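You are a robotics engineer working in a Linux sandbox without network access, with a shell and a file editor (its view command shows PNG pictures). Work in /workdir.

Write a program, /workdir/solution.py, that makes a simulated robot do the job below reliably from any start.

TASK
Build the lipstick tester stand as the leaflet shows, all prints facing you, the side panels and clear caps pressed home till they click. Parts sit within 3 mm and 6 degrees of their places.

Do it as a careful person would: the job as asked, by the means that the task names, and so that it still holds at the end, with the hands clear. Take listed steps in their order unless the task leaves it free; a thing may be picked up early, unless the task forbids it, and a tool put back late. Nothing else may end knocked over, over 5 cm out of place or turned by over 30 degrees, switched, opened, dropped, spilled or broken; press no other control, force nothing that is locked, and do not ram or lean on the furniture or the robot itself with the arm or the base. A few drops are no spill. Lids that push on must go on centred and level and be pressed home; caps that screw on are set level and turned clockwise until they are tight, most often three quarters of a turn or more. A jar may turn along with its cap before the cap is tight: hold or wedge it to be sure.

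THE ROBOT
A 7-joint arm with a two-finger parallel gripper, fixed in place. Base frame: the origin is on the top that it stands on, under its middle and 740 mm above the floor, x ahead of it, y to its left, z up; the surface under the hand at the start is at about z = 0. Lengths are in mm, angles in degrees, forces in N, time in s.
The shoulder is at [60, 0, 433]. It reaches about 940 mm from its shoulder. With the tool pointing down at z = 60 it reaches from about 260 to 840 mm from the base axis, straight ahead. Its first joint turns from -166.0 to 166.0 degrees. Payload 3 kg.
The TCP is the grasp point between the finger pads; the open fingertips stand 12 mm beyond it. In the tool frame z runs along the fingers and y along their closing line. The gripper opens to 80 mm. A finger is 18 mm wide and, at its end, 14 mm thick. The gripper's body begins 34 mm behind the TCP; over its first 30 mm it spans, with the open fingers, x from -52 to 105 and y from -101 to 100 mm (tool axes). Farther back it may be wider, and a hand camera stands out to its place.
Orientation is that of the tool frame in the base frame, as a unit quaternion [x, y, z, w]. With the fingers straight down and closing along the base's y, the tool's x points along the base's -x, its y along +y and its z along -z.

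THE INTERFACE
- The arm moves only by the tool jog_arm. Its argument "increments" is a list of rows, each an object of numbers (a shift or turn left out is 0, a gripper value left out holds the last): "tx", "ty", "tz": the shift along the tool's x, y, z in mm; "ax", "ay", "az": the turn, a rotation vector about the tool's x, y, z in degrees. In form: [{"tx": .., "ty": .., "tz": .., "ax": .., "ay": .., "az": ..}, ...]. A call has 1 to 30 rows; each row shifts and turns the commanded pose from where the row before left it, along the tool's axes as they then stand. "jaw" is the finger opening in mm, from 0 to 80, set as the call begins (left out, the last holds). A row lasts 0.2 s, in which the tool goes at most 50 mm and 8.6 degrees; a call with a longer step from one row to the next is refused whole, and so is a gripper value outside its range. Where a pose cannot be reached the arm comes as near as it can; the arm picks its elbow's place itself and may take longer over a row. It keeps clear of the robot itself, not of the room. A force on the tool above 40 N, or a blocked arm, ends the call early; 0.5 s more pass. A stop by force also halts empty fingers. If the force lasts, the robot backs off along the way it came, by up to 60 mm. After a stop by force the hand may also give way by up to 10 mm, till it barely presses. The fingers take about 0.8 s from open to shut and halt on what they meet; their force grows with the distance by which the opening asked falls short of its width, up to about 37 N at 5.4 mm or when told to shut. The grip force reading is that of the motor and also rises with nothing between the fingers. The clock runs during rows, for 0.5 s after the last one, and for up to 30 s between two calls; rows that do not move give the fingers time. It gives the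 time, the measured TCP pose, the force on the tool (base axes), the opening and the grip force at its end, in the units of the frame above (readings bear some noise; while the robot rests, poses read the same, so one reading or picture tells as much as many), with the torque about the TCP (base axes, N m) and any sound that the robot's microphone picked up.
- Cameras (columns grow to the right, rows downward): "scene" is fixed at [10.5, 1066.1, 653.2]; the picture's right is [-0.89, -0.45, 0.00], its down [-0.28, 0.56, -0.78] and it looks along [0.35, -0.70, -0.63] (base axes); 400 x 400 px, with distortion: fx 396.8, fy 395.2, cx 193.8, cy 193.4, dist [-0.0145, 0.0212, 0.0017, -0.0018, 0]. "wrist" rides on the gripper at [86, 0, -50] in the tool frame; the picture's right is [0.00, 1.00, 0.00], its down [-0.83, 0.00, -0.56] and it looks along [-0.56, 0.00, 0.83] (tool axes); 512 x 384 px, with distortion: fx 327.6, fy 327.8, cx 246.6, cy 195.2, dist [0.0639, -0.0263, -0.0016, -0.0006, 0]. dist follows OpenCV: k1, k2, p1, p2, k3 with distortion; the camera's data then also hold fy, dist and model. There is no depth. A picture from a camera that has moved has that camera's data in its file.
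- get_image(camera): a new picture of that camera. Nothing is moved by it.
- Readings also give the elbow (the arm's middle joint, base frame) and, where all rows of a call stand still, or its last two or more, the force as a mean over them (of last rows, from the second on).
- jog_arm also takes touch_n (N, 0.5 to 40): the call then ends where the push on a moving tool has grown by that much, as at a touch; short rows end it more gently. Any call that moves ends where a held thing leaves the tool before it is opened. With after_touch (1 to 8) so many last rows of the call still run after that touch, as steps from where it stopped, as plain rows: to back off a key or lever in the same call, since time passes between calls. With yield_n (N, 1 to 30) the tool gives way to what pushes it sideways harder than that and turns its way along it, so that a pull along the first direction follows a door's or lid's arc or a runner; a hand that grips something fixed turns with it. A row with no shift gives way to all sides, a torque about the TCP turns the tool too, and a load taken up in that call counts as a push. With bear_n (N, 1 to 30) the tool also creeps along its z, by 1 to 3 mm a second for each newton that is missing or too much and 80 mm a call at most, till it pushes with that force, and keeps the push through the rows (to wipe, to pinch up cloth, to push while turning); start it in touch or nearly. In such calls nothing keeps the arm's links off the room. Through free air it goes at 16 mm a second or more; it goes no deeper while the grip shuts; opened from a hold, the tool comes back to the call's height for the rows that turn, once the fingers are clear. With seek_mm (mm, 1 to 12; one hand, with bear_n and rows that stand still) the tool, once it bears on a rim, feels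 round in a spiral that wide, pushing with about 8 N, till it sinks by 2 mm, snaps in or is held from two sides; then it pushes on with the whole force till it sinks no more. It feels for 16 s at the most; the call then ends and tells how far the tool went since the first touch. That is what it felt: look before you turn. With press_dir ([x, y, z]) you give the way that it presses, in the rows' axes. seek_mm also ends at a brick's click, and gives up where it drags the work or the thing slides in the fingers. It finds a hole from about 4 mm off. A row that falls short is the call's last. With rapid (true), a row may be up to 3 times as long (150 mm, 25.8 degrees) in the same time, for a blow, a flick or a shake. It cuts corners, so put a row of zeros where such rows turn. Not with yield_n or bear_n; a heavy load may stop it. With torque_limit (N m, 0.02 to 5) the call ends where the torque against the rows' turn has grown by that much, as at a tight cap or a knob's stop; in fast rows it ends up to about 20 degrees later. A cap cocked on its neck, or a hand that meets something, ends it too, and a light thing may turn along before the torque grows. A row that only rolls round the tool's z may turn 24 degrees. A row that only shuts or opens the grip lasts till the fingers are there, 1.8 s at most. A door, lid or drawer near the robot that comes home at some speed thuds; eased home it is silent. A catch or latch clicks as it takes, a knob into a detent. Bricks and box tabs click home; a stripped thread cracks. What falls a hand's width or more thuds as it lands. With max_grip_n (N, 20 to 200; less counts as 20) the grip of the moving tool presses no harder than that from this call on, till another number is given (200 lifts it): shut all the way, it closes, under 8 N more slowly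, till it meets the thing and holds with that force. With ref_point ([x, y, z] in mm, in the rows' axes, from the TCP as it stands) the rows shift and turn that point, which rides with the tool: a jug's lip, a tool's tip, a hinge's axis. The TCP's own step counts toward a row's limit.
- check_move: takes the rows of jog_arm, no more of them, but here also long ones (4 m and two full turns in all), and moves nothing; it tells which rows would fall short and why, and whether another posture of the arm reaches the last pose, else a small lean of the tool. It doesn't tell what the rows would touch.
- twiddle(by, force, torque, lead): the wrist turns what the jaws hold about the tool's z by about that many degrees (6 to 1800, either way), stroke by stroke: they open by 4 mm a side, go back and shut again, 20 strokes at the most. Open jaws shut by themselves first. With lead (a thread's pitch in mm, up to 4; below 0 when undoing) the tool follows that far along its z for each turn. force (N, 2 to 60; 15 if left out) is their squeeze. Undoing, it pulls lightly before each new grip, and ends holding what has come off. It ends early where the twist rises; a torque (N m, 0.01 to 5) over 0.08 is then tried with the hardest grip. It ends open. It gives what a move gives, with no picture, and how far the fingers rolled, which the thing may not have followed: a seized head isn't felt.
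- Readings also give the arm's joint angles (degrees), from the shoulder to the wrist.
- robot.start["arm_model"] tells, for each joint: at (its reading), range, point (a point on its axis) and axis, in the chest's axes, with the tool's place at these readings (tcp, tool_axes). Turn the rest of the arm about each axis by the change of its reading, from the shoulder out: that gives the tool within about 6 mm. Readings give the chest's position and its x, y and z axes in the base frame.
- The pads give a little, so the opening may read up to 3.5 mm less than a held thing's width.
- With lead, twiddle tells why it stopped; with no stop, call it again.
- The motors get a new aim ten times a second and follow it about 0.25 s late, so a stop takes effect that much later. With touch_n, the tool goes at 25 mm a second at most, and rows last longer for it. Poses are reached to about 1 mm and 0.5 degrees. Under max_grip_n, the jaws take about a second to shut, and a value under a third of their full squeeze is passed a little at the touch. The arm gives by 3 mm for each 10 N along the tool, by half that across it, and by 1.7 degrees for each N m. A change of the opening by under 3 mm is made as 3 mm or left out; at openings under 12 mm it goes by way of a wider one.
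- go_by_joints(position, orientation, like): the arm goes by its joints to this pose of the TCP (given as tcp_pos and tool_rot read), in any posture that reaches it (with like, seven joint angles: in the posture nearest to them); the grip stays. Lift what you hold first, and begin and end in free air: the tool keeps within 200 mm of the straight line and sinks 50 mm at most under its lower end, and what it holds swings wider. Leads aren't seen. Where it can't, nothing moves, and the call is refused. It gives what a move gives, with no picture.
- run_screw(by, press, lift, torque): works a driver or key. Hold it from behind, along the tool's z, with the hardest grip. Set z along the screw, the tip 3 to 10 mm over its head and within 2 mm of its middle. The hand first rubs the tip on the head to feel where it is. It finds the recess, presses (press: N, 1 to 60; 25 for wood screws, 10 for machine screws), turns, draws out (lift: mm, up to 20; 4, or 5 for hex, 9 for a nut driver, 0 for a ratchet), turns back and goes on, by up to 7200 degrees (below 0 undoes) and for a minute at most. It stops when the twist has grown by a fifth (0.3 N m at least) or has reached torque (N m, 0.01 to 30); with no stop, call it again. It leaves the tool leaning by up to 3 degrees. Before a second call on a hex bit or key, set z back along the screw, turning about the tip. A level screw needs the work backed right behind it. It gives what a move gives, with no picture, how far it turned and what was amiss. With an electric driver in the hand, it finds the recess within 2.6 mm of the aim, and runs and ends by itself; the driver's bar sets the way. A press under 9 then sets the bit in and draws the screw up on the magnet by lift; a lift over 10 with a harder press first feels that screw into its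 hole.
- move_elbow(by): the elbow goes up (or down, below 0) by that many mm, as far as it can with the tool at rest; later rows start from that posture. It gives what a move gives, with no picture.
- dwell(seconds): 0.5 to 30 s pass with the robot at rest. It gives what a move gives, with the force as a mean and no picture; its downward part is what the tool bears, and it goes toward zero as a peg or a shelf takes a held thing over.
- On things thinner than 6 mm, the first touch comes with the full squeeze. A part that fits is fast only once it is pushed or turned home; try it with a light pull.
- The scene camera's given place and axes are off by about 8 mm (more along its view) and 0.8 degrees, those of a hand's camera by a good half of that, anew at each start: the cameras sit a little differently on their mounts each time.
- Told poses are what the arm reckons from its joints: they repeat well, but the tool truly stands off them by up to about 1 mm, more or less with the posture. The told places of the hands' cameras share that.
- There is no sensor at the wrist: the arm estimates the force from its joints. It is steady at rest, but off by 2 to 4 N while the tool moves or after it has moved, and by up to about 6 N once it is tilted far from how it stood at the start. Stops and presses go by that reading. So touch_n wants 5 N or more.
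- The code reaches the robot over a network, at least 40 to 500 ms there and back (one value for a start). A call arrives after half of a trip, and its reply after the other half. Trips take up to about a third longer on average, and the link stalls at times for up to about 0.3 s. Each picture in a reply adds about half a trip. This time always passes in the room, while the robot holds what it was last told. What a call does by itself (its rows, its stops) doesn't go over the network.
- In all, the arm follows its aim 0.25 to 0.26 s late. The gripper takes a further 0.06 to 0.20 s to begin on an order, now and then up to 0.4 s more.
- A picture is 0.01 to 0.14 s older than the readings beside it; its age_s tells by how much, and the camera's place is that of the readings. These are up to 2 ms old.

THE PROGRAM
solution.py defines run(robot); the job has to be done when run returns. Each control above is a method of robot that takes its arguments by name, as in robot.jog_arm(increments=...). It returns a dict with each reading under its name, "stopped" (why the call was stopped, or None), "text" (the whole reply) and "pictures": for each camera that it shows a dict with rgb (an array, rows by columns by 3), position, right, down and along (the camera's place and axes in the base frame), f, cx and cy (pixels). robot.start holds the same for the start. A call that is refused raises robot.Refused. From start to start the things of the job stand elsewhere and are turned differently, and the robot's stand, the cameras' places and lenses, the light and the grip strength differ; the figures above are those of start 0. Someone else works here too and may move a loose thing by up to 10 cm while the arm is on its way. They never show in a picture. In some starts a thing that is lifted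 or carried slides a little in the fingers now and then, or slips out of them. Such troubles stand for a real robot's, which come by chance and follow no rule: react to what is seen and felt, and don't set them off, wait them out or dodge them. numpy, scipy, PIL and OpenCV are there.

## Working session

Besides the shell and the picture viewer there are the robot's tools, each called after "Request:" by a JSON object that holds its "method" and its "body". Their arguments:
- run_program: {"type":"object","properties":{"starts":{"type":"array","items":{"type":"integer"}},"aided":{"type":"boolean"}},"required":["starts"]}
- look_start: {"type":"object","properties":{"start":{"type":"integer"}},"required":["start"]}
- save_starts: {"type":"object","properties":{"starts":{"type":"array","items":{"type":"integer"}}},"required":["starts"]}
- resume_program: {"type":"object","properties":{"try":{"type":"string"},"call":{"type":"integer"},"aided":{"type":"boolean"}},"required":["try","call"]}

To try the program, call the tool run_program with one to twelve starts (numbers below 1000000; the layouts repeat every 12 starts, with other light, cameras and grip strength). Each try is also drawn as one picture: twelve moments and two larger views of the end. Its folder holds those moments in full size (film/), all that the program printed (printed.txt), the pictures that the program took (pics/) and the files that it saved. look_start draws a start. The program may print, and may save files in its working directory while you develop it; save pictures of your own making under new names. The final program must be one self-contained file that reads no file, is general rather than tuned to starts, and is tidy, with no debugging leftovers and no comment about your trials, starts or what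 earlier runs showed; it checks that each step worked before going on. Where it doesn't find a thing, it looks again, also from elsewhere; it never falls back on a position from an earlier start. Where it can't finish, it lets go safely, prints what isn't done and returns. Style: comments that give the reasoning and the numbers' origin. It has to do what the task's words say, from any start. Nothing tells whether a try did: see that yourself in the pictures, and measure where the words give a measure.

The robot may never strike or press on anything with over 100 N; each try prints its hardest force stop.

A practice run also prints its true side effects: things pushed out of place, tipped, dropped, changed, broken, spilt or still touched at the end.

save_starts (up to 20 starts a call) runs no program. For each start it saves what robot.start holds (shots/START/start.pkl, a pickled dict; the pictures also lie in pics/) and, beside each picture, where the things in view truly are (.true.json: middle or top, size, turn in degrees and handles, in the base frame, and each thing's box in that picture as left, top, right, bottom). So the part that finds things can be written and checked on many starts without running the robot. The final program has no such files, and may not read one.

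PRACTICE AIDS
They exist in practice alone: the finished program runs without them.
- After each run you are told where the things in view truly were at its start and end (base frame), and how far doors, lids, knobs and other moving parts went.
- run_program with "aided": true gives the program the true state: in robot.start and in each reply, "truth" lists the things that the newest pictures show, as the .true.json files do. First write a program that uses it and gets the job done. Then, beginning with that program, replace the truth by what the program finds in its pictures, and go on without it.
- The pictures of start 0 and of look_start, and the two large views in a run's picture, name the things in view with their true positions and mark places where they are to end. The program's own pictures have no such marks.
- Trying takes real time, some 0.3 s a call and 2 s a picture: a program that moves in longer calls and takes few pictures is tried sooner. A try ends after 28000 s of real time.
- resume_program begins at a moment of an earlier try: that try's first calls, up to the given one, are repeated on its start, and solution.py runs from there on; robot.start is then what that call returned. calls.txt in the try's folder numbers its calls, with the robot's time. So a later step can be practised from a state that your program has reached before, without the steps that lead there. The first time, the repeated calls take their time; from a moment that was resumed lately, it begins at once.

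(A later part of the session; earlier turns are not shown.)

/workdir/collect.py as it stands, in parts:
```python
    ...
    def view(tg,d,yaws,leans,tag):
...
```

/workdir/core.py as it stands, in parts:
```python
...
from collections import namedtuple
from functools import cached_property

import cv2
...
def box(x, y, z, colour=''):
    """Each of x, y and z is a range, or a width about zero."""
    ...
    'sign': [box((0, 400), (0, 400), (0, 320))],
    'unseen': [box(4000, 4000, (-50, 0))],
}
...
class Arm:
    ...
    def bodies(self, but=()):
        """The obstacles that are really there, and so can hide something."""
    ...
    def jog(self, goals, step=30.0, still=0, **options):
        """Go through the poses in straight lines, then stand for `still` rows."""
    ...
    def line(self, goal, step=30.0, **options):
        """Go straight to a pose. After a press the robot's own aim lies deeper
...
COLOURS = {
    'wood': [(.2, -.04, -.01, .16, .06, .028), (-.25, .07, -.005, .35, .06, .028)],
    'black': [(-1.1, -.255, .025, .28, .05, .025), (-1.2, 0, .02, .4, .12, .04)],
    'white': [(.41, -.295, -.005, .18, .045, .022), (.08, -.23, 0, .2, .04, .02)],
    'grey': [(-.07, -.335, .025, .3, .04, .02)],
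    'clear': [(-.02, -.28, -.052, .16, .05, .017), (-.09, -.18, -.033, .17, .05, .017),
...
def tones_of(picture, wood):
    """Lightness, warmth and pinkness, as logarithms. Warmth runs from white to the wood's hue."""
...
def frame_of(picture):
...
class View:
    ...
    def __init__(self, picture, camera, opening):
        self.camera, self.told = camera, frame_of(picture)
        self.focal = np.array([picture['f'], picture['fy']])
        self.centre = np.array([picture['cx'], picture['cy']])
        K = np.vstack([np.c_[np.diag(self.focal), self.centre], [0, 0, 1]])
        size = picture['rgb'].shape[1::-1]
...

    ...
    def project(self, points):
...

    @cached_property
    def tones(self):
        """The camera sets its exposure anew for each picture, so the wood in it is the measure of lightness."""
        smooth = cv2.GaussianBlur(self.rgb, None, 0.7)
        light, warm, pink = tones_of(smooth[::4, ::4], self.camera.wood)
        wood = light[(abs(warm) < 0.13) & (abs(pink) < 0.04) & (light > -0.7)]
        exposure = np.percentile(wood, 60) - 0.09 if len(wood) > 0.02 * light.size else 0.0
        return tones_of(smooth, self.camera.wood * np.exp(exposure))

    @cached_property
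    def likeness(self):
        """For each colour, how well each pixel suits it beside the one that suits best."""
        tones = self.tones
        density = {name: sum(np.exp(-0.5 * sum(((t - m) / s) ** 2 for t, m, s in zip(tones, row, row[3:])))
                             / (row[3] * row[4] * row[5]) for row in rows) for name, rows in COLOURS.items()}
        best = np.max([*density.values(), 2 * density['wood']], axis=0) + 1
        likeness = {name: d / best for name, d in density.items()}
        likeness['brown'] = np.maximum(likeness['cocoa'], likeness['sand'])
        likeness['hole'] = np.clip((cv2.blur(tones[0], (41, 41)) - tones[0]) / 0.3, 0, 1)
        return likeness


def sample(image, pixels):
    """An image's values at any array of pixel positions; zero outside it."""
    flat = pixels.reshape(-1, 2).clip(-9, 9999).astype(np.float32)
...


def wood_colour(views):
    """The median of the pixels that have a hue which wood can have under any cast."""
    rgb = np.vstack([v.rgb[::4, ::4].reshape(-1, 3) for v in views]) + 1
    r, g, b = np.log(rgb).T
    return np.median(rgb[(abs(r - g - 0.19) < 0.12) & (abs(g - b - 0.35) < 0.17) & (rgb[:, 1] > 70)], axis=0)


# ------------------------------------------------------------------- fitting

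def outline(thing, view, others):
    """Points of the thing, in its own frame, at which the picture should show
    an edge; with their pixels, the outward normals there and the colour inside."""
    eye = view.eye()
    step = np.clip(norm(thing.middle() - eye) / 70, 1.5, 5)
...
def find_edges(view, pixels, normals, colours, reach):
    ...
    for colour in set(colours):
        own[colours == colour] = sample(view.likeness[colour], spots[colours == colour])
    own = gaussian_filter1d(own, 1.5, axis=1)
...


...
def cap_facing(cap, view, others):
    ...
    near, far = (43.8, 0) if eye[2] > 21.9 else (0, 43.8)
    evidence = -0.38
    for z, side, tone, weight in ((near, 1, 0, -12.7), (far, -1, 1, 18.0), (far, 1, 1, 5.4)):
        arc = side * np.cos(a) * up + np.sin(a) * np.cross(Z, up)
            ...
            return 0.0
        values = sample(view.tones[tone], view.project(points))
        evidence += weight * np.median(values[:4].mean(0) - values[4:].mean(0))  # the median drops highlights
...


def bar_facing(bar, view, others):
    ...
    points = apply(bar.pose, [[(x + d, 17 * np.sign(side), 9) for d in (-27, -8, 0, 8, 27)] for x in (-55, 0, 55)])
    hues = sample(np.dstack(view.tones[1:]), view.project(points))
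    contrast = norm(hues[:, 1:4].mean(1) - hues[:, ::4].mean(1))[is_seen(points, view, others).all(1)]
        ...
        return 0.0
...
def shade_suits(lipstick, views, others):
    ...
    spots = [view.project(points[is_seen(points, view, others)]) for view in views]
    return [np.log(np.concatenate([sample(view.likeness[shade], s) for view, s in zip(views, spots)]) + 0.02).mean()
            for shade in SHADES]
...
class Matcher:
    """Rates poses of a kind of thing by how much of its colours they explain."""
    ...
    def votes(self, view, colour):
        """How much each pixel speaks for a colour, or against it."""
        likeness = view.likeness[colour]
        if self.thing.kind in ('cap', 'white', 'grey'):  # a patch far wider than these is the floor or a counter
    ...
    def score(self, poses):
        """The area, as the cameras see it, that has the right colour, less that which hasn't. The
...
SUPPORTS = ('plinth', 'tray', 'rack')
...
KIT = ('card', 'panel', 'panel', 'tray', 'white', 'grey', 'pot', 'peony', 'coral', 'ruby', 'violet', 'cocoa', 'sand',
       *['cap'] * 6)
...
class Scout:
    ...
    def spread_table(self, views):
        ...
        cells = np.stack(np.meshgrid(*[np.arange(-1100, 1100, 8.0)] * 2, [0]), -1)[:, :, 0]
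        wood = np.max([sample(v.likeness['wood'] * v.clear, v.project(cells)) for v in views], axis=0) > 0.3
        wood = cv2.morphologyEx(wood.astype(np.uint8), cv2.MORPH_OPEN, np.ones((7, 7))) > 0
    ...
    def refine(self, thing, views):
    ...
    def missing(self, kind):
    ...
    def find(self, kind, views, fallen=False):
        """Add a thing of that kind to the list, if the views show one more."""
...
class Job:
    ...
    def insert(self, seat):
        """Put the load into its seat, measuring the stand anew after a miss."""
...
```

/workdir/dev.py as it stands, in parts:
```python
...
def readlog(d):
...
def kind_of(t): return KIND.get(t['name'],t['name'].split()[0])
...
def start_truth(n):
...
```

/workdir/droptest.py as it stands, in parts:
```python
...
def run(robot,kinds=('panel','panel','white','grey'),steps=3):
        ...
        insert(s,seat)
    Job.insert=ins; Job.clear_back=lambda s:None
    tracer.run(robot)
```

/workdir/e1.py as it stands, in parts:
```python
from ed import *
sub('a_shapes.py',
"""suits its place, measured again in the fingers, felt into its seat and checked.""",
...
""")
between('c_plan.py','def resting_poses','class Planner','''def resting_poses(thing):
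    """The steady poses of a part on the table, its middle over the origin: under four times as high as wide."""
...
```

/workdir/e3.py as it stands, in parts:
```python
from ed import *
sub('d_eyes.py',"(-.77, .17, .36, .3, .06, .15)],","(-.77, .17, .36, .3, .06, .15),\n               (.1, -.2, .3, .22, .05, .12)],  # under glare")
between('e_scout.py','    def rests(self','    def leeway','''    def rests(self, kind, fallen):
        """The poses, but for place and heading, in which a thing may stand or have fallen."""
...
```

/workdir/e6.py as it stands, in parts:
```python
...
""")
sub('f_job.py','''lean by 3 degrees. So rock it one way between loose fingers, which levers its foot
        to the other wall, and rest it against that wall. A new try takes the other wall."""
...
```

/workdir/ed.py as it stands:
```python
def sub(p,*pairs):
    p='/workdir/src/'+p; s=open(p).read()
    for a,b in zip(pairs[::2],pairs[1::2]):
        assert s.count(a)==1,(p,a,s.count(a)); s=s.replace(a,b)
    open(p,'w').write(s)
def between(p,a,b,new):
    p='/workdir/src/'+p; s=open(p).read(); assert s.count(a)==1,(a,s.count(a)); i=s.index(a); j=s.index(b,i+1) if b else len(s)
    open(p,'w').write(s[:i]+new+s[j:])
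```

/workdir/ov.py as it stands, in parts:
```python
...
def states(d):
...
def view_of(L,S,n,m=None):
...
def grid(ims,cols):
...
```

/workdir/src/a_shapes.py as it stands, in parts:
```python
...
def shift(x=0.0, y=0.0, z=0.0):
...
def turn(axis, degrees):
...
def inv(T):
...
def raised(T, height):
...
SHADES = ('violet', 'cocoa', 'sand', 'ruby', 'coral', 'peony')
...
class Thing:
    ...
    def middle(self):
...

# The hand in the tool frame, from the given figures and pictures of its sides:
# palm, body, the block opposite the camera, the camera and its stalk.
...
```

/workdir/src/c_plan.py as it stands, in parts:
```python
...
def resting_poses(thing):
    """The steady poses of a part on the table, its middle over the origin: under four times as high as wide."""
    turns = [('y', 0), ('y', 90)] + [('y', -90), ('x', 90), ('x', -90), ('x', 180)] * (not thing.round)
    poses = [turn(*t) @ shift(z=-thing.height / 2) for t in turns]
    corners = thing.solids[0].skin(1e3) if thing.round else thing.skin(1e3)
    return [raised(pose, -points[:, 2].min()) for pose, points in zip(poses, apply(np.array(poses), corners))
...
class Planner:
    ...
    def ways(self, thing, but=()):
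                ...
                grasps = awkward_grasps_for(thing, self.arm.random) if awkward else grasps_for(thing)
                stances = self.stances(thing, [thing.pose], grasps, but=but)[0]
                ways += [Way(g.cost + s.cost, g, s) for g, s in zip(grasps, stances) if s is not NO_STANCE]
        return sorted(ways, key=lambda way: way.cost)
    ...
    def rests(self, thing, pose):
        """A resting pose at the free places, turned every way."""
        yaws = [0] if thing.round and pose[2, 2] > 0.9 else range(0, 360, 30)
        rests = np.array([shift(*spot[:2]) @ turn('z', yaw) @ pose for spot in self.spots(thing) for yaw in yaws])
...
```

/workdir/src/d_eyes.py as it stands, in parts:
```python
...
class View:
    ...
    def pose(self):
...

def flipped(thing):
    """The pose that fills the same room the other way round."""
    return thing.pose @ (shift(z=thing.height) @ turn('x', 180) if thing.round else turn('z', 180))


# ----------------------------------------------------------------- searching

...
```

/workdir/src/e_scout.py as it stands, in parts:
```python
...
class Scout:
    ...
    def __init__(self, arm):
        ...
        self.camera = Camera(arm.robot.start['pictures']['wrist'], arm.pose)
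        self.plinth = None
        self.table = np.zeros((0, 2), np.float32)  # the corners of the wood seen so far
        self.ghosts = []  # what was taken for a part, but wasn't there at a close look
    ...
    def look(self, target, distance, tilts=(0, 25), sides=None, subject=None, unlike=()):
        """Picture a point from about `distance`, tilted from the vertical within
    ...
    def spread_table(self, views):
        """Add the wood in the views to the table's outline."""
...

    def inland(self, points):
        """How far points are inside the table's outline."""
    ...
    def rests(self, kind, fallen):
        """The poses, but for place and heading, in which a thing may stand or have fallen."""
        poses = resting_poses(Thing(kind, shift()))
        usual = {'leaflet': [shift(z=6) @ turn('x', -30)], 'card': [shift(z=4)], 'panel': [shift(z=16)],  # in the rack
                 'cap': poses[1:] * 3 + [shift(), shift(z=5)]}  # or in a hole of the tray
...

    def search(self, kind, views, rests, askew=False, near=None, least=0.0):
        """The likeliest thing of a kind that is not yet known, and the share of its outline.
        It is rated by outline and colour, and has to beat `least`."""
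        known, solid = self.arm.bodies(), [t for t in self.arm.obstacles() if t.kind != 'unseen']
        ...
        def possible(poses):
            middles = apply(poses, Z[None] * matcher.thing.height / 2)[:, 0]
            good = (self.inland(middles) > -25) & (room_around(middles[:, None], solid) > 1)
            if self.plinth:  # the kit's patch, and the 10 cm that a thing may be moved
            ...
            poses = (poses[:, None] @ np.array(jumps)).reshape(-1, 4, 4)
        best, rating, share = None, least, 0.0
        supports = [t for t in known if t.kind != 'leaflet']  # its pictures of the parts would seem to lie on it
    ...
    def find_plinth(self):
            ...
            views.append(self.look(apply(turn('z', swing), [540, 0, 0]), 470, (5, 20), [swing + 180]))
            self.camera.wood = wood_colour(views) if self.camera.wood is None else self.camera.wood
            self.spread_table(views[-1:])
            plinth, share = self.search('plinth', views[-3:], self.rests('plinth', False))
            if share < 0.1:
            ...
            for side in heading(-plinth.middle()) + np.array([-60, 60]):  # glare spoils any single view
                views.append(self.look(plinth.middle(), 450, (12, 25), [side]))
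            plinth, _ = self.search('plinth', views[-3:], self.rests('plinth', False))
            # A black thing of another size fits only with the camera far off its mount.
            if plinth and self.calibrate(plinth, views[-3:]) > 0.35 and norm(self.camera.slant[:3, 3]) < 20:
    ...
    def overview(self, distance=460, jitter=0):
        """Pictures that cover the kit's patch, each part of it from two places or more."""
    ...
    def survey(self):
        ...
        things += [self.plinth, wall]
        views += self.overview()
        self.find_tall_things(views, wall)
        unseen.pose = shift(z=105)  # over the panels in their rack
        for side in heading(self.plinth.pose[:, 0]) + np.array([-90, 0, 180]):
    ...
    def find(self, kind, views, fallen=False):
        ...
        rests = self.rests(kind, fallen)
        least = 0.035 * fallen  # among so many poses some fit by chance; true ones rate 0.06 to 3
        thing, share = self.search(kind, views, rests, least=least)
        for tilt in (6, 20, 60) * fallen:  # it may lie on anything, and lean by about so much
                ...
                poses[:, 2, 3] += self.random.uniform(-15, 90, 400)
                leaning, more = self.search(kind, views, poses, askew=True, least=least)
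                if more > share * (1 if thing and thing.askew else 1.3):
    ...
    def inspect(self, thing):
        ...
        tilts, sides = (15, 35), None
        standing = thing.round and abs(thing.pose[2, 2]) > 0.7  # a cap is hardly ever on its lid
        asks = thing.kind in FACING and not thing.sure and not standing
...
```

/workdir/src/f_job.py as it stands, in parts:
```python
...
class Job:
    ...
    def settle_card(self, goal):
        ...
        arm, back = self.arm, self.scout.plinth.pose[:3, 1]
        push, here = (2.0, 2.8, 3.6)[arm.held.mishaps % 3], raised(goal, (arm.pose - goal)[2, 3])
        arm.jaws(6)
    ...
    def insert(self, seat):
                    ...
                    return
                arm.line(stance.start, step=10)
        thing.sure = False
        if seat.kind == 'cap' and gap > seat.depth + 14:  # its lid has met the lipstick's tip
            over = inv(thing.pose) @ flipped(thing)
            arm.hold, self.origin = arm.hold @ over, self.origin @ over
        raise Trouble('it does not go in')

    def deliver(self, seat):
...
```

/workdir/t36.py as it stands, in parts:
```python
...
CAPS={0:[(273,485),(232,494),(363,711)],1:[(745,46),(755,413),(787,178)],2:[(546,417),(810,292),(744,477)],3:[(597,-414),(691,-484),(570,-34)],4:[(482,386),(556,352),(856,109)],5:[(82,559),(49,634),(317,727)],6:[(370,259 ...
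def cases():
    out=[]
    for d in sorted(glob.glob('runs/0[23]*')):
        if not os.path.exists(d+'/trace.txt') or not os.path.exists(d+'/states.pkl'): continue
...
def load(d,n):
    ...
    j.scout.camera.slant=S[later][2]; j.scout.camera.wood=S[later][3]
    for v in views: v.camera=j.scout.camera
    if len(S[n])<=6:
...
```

```bash
cd /workdir; cp -r src src_bak_0250; cat > /tmp/e.py <<'E'
from ed import *
between('d_eyes.py','''    @cached_property
    def tones(self):''','''def sample(image, pixels):''','''    def tones(self):
        """The camera sets its exposure anew for each picture, so the wood in it is the measure of lightness."""
        smooth = cv2.GaussianBlur(self.rgb, None, 0.7)
        light, warm, pink = tones_of(smooth[::4, ::4], self.camera.wood)
        wood = light[(abs(warm) < 0.13) & (abs(pink) < 0.04) & (light > -0.7)]
        exposure = np.percentile(wood, 60) - 0.09 if len(wood) > 0.02 * light.size else 0.0
        return tones_of(smooth, self.camera.wood * np.exp(exposure))

    def likeness(self, colour):
        """How well each pixel suits a colour, beside the colour that suits it best (0 to 1)."""
        if self.wood is not self.camera.wood:
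            tones = self.tones()
            density = {name: sum(np.exp(-0.5 * sum(((t - m) / s) ** 2 for t, m, s in zip(tones, row, row[3:])))
                                 / (row[3] * row[4] * row[5]) for row in rows) for name, rows in COLOURS.items()}
            best = np.max([*density.values(), 2 * density['wood']], axis=0) + 1
            shares = {name: d / best for name, d in density.items()}
            shares['brown'] = np.maximum(shares['cocoa'], shares['sand'])
            shares['hole'] = np.clip((cv2.blur(tones[0], (41, 41)) - tones[0]) / 0.3, 0, 1)
            self.wood, self.colours = self.camera.wood, {name: np.uint8(255 * s + 0.5) for name, s in shares.items()}
        return self.colours[colour] / np.float32(255)


''')
sub('d_eyes.py','''        self.camera, self.told = camera, frame_of(picture)
''','''        self.camera, self.told = camera, frame_of(picture)
        self.wood = self.colours = None  # the likenesses, in bytes to save memory, and the wood they are reckoned by
''','view.likeness[colour], spots','view.likeness(colour), spots','sample(view.likeness[shade], s)','sample(view.likeness(shade), s)',
'likeness = view.likeness[colour]','likeness = view.likeness(colour)',
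'np.dstack(view.tones[1:])','np.dstack(view.tones()[1:])',
'''    evidence = -0.38
''','''    evidence, tones = -0.38, view.tones()
''','sample(view.tones[tone],','sample(tones[tone],')
between('d_eyes.py','def wood_colour(views):','''# ------------------------------------------------------------------- fitting''','''def wood_colour(views):
    """Under any cast the table is the warmest of the wide surfaces. So begin at the warm
    end of the pixels that are neither saturated nor dark, and move to the nearest peak."""
    rgb = np.vstack([cv2.blur(v.rgb, (3, 3))[::3, ::3][v.clear[::3, ::3] > 0] for v in views]) + 1
    rgb = rgb[(rgb.max(1) < 248) & (rgb[:, 1] > 50)]
    warmth = np.log(rgb[:, 0] / rgb[:, 2])
    peak = np.percentile(warmth, 90)
    for _ in range(3):
        peak = np.median(warmth[abs(warmth - peak) < 0.15])
    return np.median(rgb[abs(warmth - peak) < 0.15], axis=0)


''')
sub('e_scout.py',"v.likeness['wood']","v.likeness('wood')")
sub('a_shapes.py','from functools import cached_property\n','',"box(4000, 4000, (-50, 0))","box(4000, 4000, (-600, 0))")
E
PYTHONPATH=. python /tmp/e.py; sh build.sh; grep -n "likeness\[\|\.tones\b" core.py
cat > t49.py <<'E'
# old and new wood colour on logged surveys
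import dev,glob,os,re,ov,numpy as np
from core import *
np.set_printoptions(precision=3,suppress=True,linewidth=170)
def hue(w): r,g,b=np.log(w); return np.array([.5*(r-g)+.87*(g-b),.87*(r-g)-.5*(g-b)])
for d in sorted(glob.glob('runs/0[234]*')):
    if not os.path.exists(d+'/states.pkl') or not os.path.exists(d+'/trace.txt') or 'find_plinth' not in open(d+'/trace.txt').read(200): continue
    L=dev.readlog(d); S=ov.states(d); K=sorted(S)[:14]
    if len(K)<4: continue
    V=[ov.view_of(L,S,k) for k in K]; old=S[K[3]][3]
    if old is None: continue
    ref=wood_colour(V)
    print(d[5:],ref.round(),'old',hue(old)-hue(ref),'first',hue(wood_colour(V[:1]))-hue(ref),'three',hue(wood_colour(V[:3]))-hue(ref))
E
python t49.py
```

```text
949:            tones = self.tones()
1084:    evidence, tones = -0.38, view.tones()
1100:    hues = sample(np.dstack(view.tones()[1:]), view.project(points))
022_start0 [147. 122.  86.] old [-0.014  0.005] first [-0.002  0.009] three [0.009 0.   ]
023_start0 [148. 124.  87.] old [-0.006 -0.001] first [0.004 0.01 ] three [0.007 0.005]
024_start0 [144. 119.  83.] old [-0.018 -0.   ] first [-0.005  0.011] three [0.003 0.009]
025_start0 [142. 118.  82.] old [-0.017  0.   ] first [-0.007  0.008] three [0.002 0.006]
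025_start1 [160. 129.  89.] old [-0.009 -0.011] first [-0.01  -0.012] three [-0.006 -0.011]
026_start0 [147. 122.  85.] old [-0.019  0.001] first [-0.008  0.01 ] three [-0.    0.01]
026_start1 [154. 123.  85.] old [-0.011 -0.02 ] first [-0.011 -0.024] three [-0.008 -0.024]
027_start0 [147. 122.  85.] old [-0.017  0.002] first [-0.005  0.007] three [0.004 0.001]
027_start1 [161. 131.  91.] old [ 0.003 -0.009] first [ 0.003 -0.01 ] three [ 0.007 -0.013]
027_start10 [177. 150. 111.] old [ 0.003 -0.006] first [ 0.008 -0.008] three [-0.004  0.004]
027_start11 [166. 134.  92.] old [-0.012 -0.008] first [-0.007 -0.007] three [-0.005  0.005]
027_start2 [146. 118.  85.] old [-0.006 -0.021] first [-0.007 -0.019] three [-0.01  -0.016]
027_start3 [157. 130.  95.] old [-0.023 -0.006] first [-0.032 -0.003] three [-0.009 -0.005]
027_start4 [170. 142. 101.] old [ 0.017 -0.008] first [ 0.009 -0.01 ] three [ 0.014 -0.013]
027_start5 [154. 130.  95.] old [ 0.004 -0.011] first [-0.006 -0.009] three [-0.002 -0.01 ]
027_start6 [162. 132.  96.] old [-0.017 -0.004] first [-0.024 -0.005] three [-0.006  0.006]
027_start7 [169. 136.  94.] old [-0.03  -0.009] first [-0.031 -0.004] three [-0.008 -0.003]
027_start8 [160. 121.  83.] old [-0.014 -0.012] first [-0.009 -0.015] three [ 0.005 -0.012]
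027_start9 [164. 135.  90.] old [-0.02   0.005] first [-0.02   0.006] three [-0.001  0.003]
028_start10 [169. 143. 105.] old [-0.006 -0.002] first [0.012 0.   ] three [-0.011 -0.004]
028_start14 [185. 144. 101.] old [-0.041  0.004] first [-0.019  0.002] three [-0.028  0.004]
028_start19 [175. 140.  99.] old [-0.006  0.033] first [0.029 0.033] three [-0.031  0.002]
028_start4 [167. 139.  99.] old [-0.011 -0.003] first [-0.016 -0.002] three [-0.016  0.   ]
028_start6 [174. 142. 105.] old [-0.041  0.006] first [-0.047  0.01 ] three [-0.017  0.003]
028_start8 [160. 121.  83.] old [-0.033 -0.016] first [-0.03  -0.016] three [-0.014 -0.022]
029_start2 [149. 121.  88.] old [-0.016 -0.013] first [-0.018 -0.013] three [-0.007 -0.012]
029_start3 [154. 128.  93.] old [-0.027 -0.01 ] first [-0.03  -0.007] three [-0.006 -0.007]
030_start3 [157. 130.  95.] old [-0.024 -0.01 ] first [-0.028 -0.009] three [-0.001 -0.002]
030_start7 [179. 144. 101.] old [-0.029 -0.001] first [-0.031  0.002] three [-0.03   0.001]
031_start36 [157. 131.  94.] old [-0.033 -0.005] first [-0.041 -0.003] three [-0.007 -0.01 ]
031_start37 [158. 133. 101.] old [0.016 0.004] first [0.016 0.007] three [0.013 0.002]
035_start38 [173. 149. 108.] old [0.024 0.001] first [0.027 0.002] three [ 0.01  -0.003]
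035_start40 [176. 145. 104.] old [-0.003  0.007] first [-0.002  0.01 ] three [-0.001  0.   ]
035_start41 [143. 120.  89.] old [-0.016 -0.009] first [-0.025 -0.005] three [-0.011 -0.001]
035_start42 [176. 144. 103.] old [0.016 0.004] first [0.026 0.004] three [-0.003  0.003]
036_start43 [159. 130.  94.] old [0.006 0.006] first [0.008 0.018] three [-0.01   0.001]
036_start44 [177. 150. 113.] old [0.01  0.009] first [0.012 0.008] three [-0.001  0.003]
036_start45 [148. 129.  97.] old [-0.024 -0.004] first [-0.037 -0.003] three [-0.018 -0.012]
036_start46 [187. 150.  98.] old [-0.033  0.007] first [-0.033  0.005] three [-0.032  0.008]
037_start39 [185. 152. 108.] old [-0.017  0.009] first [-0.001 -0.002] three [-0.004  0.002]
037_start47 [175. 140.  97.] old [0.003 0.007] first [0.009 0.011] three [-0.004  0.007]
037_start49 [157. 133.  97.] old [-0.014 -0.002] first [-0.018 -0.002] three [-0.012  0.001]
037_start52 [190. 161. 114.] old [-0.014  0.004] first [-0.02   0.001] three [-0.019  0.006]
037_start53 [152. 125.  92.] old [0.013 0.019] first [0.017 0.015] three [-0.011  0.009]
037_start54 [174. 140.  98.] old [-0.017  0.003] first [-0.005  0.004] three [-0.017  0.005]
042_start60 [170. 145. 109.] old [0.002 0.008] first [0.001 0.01 ] three [-0.002  0.011]
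042_start61 [174. 140.  98.] old [0.   0.01] first [0.007 0.007] three [-0.01   0.005]
042_start62 [188. 153. 109.] old [0.016 0.009] first [0.018 0.014] three [0.017 0.008]
042_start63 [153. 131.  99.] old [-0.031 -0.012] first [-0.041 -0.009] three [-0.007 -0.008]
042_start64 [170. 144. 108.] old [-0.009 -0.004] first [-0.013 -0.002] three [-0.019 -0.001]
042_start66 [142. 123.  91.] old [-0.011 -0.021] first [-0.015 -0.021] three [-0.003 -0.019]
042_start67 [172. 140. 101.] old [0.008 0.015] first [0.015 0.017] three [0.001 0.006]
042_start68 [159. 131.  91.] old [0.01  0.005] first [0.016 0.009] three [0.007 0.014]
042_start69 [184. 155. 116.] old [-0.01   0.003] first [-0.013  0.004] three [-0.013  0.005]
042_start70 [191. 137.  94.] old [-0.108 -0.102] first [ 0.055 -0.   ] three [0.025 0.   ]
042_start71 [163. 138.  98.] old [-0.023  0.008] first [-0.028  0.008] three [-0.013  0.005]
```

```bash
cd /workdir; cat > /tmp/e.py <<'E'
from ed import *
sub('e_scout.py','''    def inland(self, points):''','''    def learn_table(self, views):
        """Take the table's colour and outline afresh from the views."""
        self.camera.wood, self.table = wood_colour(views), self.table[:0]
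        self.spread_table(views)

    def inland(self, points):''',
'''            self.camera.wood = wood_colour(views) if self.camera.wood is None else self.camera.wood
            self.spread_table(views[-1:])
''','''            self.learn_table(views)
''',
'''                views.append(self.look(plinth.middle(), 450, (12, 25), [side]))
''','''                views.append(self.look(plinth.middle(), 450, (12, 25), [side]))
            self.learn_table(views)
''',
'''        views += self.overview()
''','''        views += self.overview()
        self.learn_table(views)
''',
'''        self.plinth = None
        self.plinth, views''','''        self.arm.jog(raised(self.arm.pose, max(330 - self.arm.pose[2, 3], 0)))
        self.plinth = None
        self.plinth, views''',
'''        poses = resting_poses(Thing(kind, shift()))
''','''        poses = resting_poses(Thing(kind, shift()))[:2 if kind == 'cap' else None]  # it looks alike on either end
''',
'# a cap is hardly ever on its lid','# only the touch tells if a cap is on its lid')
sub('c_plan.py',"""    turns = [('y', 0), ('y', 90)] + [('y', -90), ('x', 90), ('x', -90), ('x', 180)] * (not thing.round)
    poses = [turn(*t) @ shift(z=-thing.height / 2) for t in turns]
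""","""    turns = [('y', 0), ('y', 90), ('x', 180), ('y', -90), ('x', 90), ('x', -90)]
    turns = turns[:2 if thing.kind in SHADES else 3 if thing.round else 6]
    poses = [turn(*t) @ shift(z=-thing.height / 2) for t in turns]
""",
"""                stances = self.stances(thing, [thing.pose], grasps, but=but)[0]
""","""                if thing.round and thing.pose[2, 2] < -0.7:  # upside down, its foot serves as its top
                    grasps = [g._replace(pose=inv(thing.pose) @ flipped(thing) @ g.pose) for g in grasps]
                stances = self.stances(thing, [thing.pose], grasps, but=but)[0]
""","thing.round and pose[2, 2] > 0.9 else range","thing.round and abs(pose[2, 2]) > 0.9 else range")
sub('d_eyes.py','''def flipped(thing):
    """The pose that fills the same room the other way round."""
    return thing.pose @ (shift(z=thing.height) @ turn('x', 180) if thing.round else turn('z', 180))


''','')
sub('a_shapes.py','''# The hand in the tool frame''','''def flipped(thing):
    """The pose that fills the same room the other way round."""
    return thing.pose @ (shift(z=thing.height) @ turn('x', 180) if thing.round else turn('z', 180))


# The hand in the tool frame''')
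sub('f_job.py','(2.0, 2.8, 3.6)','(1.8, 2.5, 3.3)',
'''                arm.line(stance.start, step=10)
        thing.sure = False
        if seat.kind == 'cap' and gap > seat.depth + 14:  # its lid has met the lipstick's tip
            over = inv(thing.pose) @ flipped(thing)
            arm.hold, self.origin = arm.hold @ over, self.origin @ over
        raise''','''                arm.line(stance.start, step=10)
                if attempt and seat.kind == 'cap' and gap > seat.depth + 14:  # its lid has met the lipstick's tip
                    over = inv(thing.pose) @ flipped(thing)
                    arm.hold, self.origin = arm.hold @ over, self.origin @ over
                    break
        thing.sure = False
        raise''')
E
PYTHONPATH=. python /tmp/e.py; sh build.sh
sed -i 's/^    for v in views: v.camera=j.scout.camera$/    for v in views: v.camera=j.scout.camera\n    j.scout.camera.wood=wood_colour(views[:9])/; s/runs\/0\[23\]\*/runs\/0[234]*/' t36.py; python t48.py 2>&1 | head -17 | tail -4; time python t36.py 027_ 035_ 036_ 037_ 042_
```

```text
cocoa 259 220 12.0
sand 259 220 12.0
cap 259 229 18.5
fallen white 259 229 19.2
027_start0 13 17s [((0.32), coral), ((0.33), cap)] 
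027_start1 19 25s [((0.35), cap), ((0.37), cap)] 
027_start10 13 16s [((0.27), cap), ((0.34), cap)] 
027_start11 13 15s [((0.3), ruby), ((0.35), cap)] 
027_start2 13 15s [((0.27), cap), ((0.34), cap)] 
027_start3 13 17s [((0.3), cap), ((0.31), cap)] 
027_start5 13 14s [((0.37), cap), ((0.39), sand)] 
027_start7 13 16s [((0.27), cap), ((0.3), cap)] 
027_start8 13 16s [((0.37), cap), ((0.4), cap)] 
027_start9 13 17s [((0.31), cap), ((0.32), ruby)] 
035_start38 14 17s [((0.29), cap), ((0.3), cap)] 
035_start40 14 17s [((0.28), cap), ((0.28), cap)] 
035_start41 14 16s [((0.3), sand), ((0.32), cap)] 
035_start42 14 17s [((0.32), cap), ((0.37), cap)] 
036_start43 14 17s [((0.3), cap), ((0.31), cap)] 
036_start44 14 16s [((0.32), cap), ((0.34), cap)] cap(248,390|-24,-462) is white 174 off sh0.30; no cap at [730.0, 271.0]
036_start45 14 18s [((0.34), cap), ((0.37), cap)] 
036_start46 14 17s [((0.29), cap), ((0.3), cap)] 
037_start39 14 19s [((0.27), cap), ((0.37), cap)] 
037_start47 14 18s [((0.36), cap), ((0.37), cap)] 
037_start49 14 18s [((0.37), cap), ((0.38), cap)] 
037_start52 14 18s [((0.33), coral), ((0.38), cap)] 
037_start53 14 17s [((0.34), cap), ((0.37), sand)] 
037_start54 14 17s [((0.32), ruby), ((0.34), cap)] 
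042_start60 14 18s [((0.28), cap), ((0.32), cap)] 
042_start61 14 18s [((0.27), cap), ((0.27), coral)] 
042_start62 14 16s [((0.32), cap), ((0.38), cap)] 
042_start63 14 16s [((0.32), cap), ((0.34), cap)] 
042_start64 14 17s [((0.36), ruby), ((0.38), cap)] 
042_start66 14 17s [((0.34), peony), ((0.36), cap)] 
042_start67 14 18s [((0.37), cap), ((0.4), cap)] 
042_start68 14 18s [((0.4), cap), ((0.42), cap)] 
042_start69 14 18s [((0.29), cap), ((0.34), cap)] 
042_start71 14 17s [((0.41), cap), ((0.41), cap)] 
real	4m59.803s
user	9m41.726s
sys	0m6.256s
```

```bash
cd /workdir; cat > t50.py <<'E'
import t36,re,cv2,ov,numpy as np
from core import *
d,n=[c for c in t36.cases() if '036_start44' in c[0]][0]
j,views=t36.load(d,n); sc=j.scout
for kind in dict.fromkeys(KIT):
    while sc.missing(kind):
        t=sc.find(kind,views)
        if not t: break
        if kind=='cap': print(t.middle().round(),round(sc.refine(t,views),2),Matcher('cap',views,[x for x in j.arm.bodies([t]) if x.kind not in SUPPORTS]).score(t.pose[None]))
for _ in range(2):
    t=sc.find('cap',views)
    if t: print('extra',t.middle().round(),round(sc.refine(t,views),2),Matcher('cap',views,[x for x in j.arm.bodies([t]) if x.kind not in SUPPORTS]).score(t.pose[None]))
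ims=[]
for P in([248,390,10],[730,271,10]):
    for v in views:
        x,y=v.project(np.array(P,float)).round().astype(int)
        if 0<x<512 and 0<y<384:
            ims.append(cv2.resize(np.pad(v.rgb.astype(np.uint8),((40,40),(40,40),(0,0)))[y:y+80,x:x+80],(200,200)))
cv2.imwrite('v/a.png',ov.grid(ims,6)[...,::-1])
E
python t50.py
```

```text
[498. 161.  10.] 0.41 [6.72733074]
[553. 297.  10.] 0.32 [3.14628063]
[702. 448.  10.] 0.36 [1.91408419]
[826. 195.  10.] 0.39 [1.52457196]
[819. 364.  10.] 0.33 [1.09793825]
[248. 390.  10.] 0.3 [0.4527389]
extra [730. 271.  27.] 0.3 [0.20039788]
extra [355. 496.  10.] 0.27 [0.2033851]
```

View /workdir/v/a.png

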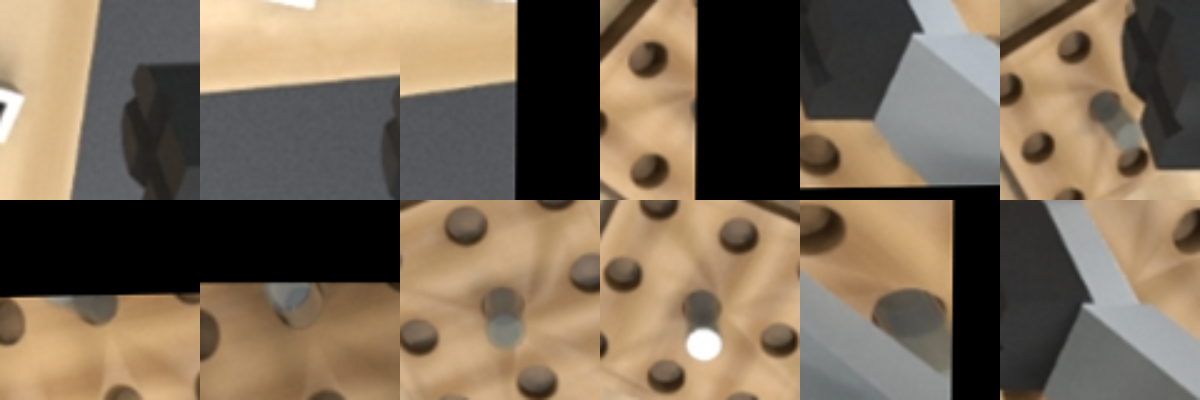

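```bash
cd /workdir; cat > t51.py <<'E'
import t36,dev,numpy as np
from core import *
for d,n in t36.cases():
    if not any(a in d for a in('036_','037_','042_')): continue
    j,views=t36.load(d,n); sc=j.scout; sc.learn_table(views[:9]); s=int(d.split('start')[1])
    P=np.array([x['centre'] for x in dev.start_truth(s) if dev.kind_of(x) in KIT and dev.kind_of(x) not in('card','panel')]+[[*c,10] for c in t36.CAPS[s%12]])
    print(d,np.sort(sc.inland(P))[:3].round(), sc.inland(np.array([[248,390,0.]])) if s==44 else '')
E
python t51.py
```

```text
runs/036_start43 [28. 31. 40.] 
runs/036_start44 [17. 40. 85.] [-9.89949477]
runs/036_start45 [37. 49. 72.] 
runs/036_start46 [ 7. 21. 50.] 
runs/037_start39 [24. 43. 65.] 
runs/037_start47 [33. 38. 42.] 
runs/037_start49 [ 28.  40. 110.] 
runs/037_start52 [26. 34. 76.] 
runs/037_start53 [24. 29. 38.] 
runs/037_start54 [55. 72. 76.] 
runs/042_start60 [45. 45. 48.] 
runs/042_start61 [ 33.  45. 114.] 
runs/042_start62 [ 36.  90. 107.] 
runs/042_start63 [24. 43. 65.] 
runs/042_start64 [26. 34. 76.] 
runs/042_start66 [55. 72. 76.] 
runs/042_start67 [24. 30. 40.] 
runs/042_start68 [17. 40. 85.] 
runs/042_start69 [37. 49. 72.] 
runs/042_start71 [33. 38. 42.] 
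```

```bash
cd /workdir; cat > /tmp/e.py <<'E'
from ed import *
sub('e_scout.py','''    def search(self, kind, views, rests, askew=False, near=None, least=0.0):
        """The likeliest thing of a kind that is not yet known, and the share of its outline.
        It is rated by outline and colour, and has to beat `least`."""''','''    def search(self, kind, views, rests, fallen=False, askew=False, near=None):
        """The likeliest thing of a kind that is not yet known, and the share of its outline.
        It is rated by outline and colour. True ones rate 0.06 to 3; among the
        many poses of a fallen thing, some rate up to 0.035 by chance."""''',
'self.inland(middles) > -25)','self.inland(middles) > -25 * fallen)',
'None, least, 0.0','None, 0.035 * fallen, 0.0',
'''        least = 0.035 * fallen  # among so many poses some fit by chance; true ones rate 0.06 to 3
        thing, share = self.search(kind, views, rests, least=least)''','''        thing, share = self.search(kind, views, rests, fallen)''',
'poses, askew=True, least=least)','poses, fallen, askew=True)')
E
PYTHONPATH=. python /tmp/e.py; sh build.sh
sed -i 's/Job.insert=ins; Job.clear_back=lambda s:None/Job.insert=ins\n    if steps<4: Job.clear_back=lambda s:None/' droptest.py
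cat sol_tracer.py; cat > solution.py <<'E'
import sys; sys.path.insert(0,'/workdir')
import droptest
def run(robot): droptest.run(robot,kinds=['cap']*6,steps=8)
E
cat why.sh tr.sh
```

```text
import sys; sys.path.insert(0,'/workdir')
from tracer import run
# context of each trouble in a run: why.sh DIR [lines before] [after]
grep -v '> inspect\|> check_stand\|facing\|there V[0-9]* -> True\|> overview\|! mount\|is_barred' $1/trace.txt | grep -B${2:-4} -A${3:-4} ' ! ' | sed 's/  */ /g' | cut -c1-${4:-160}
# short trace: tr.sh DIR from to
awk -v a=${2:-0} -v b=${3:-99999} '$1>=a && $1<=b' $1/trace.txt | grep -v ' fit \| refine \|facing\|> inspect\|> pick\|> check_stand\|gauge V[0-9]* -> False\|there V[0-9]* -> True\|> verify\|> insert\|> overview' | sed 's/  */ /g' | cut -c1-${4:-150}
```

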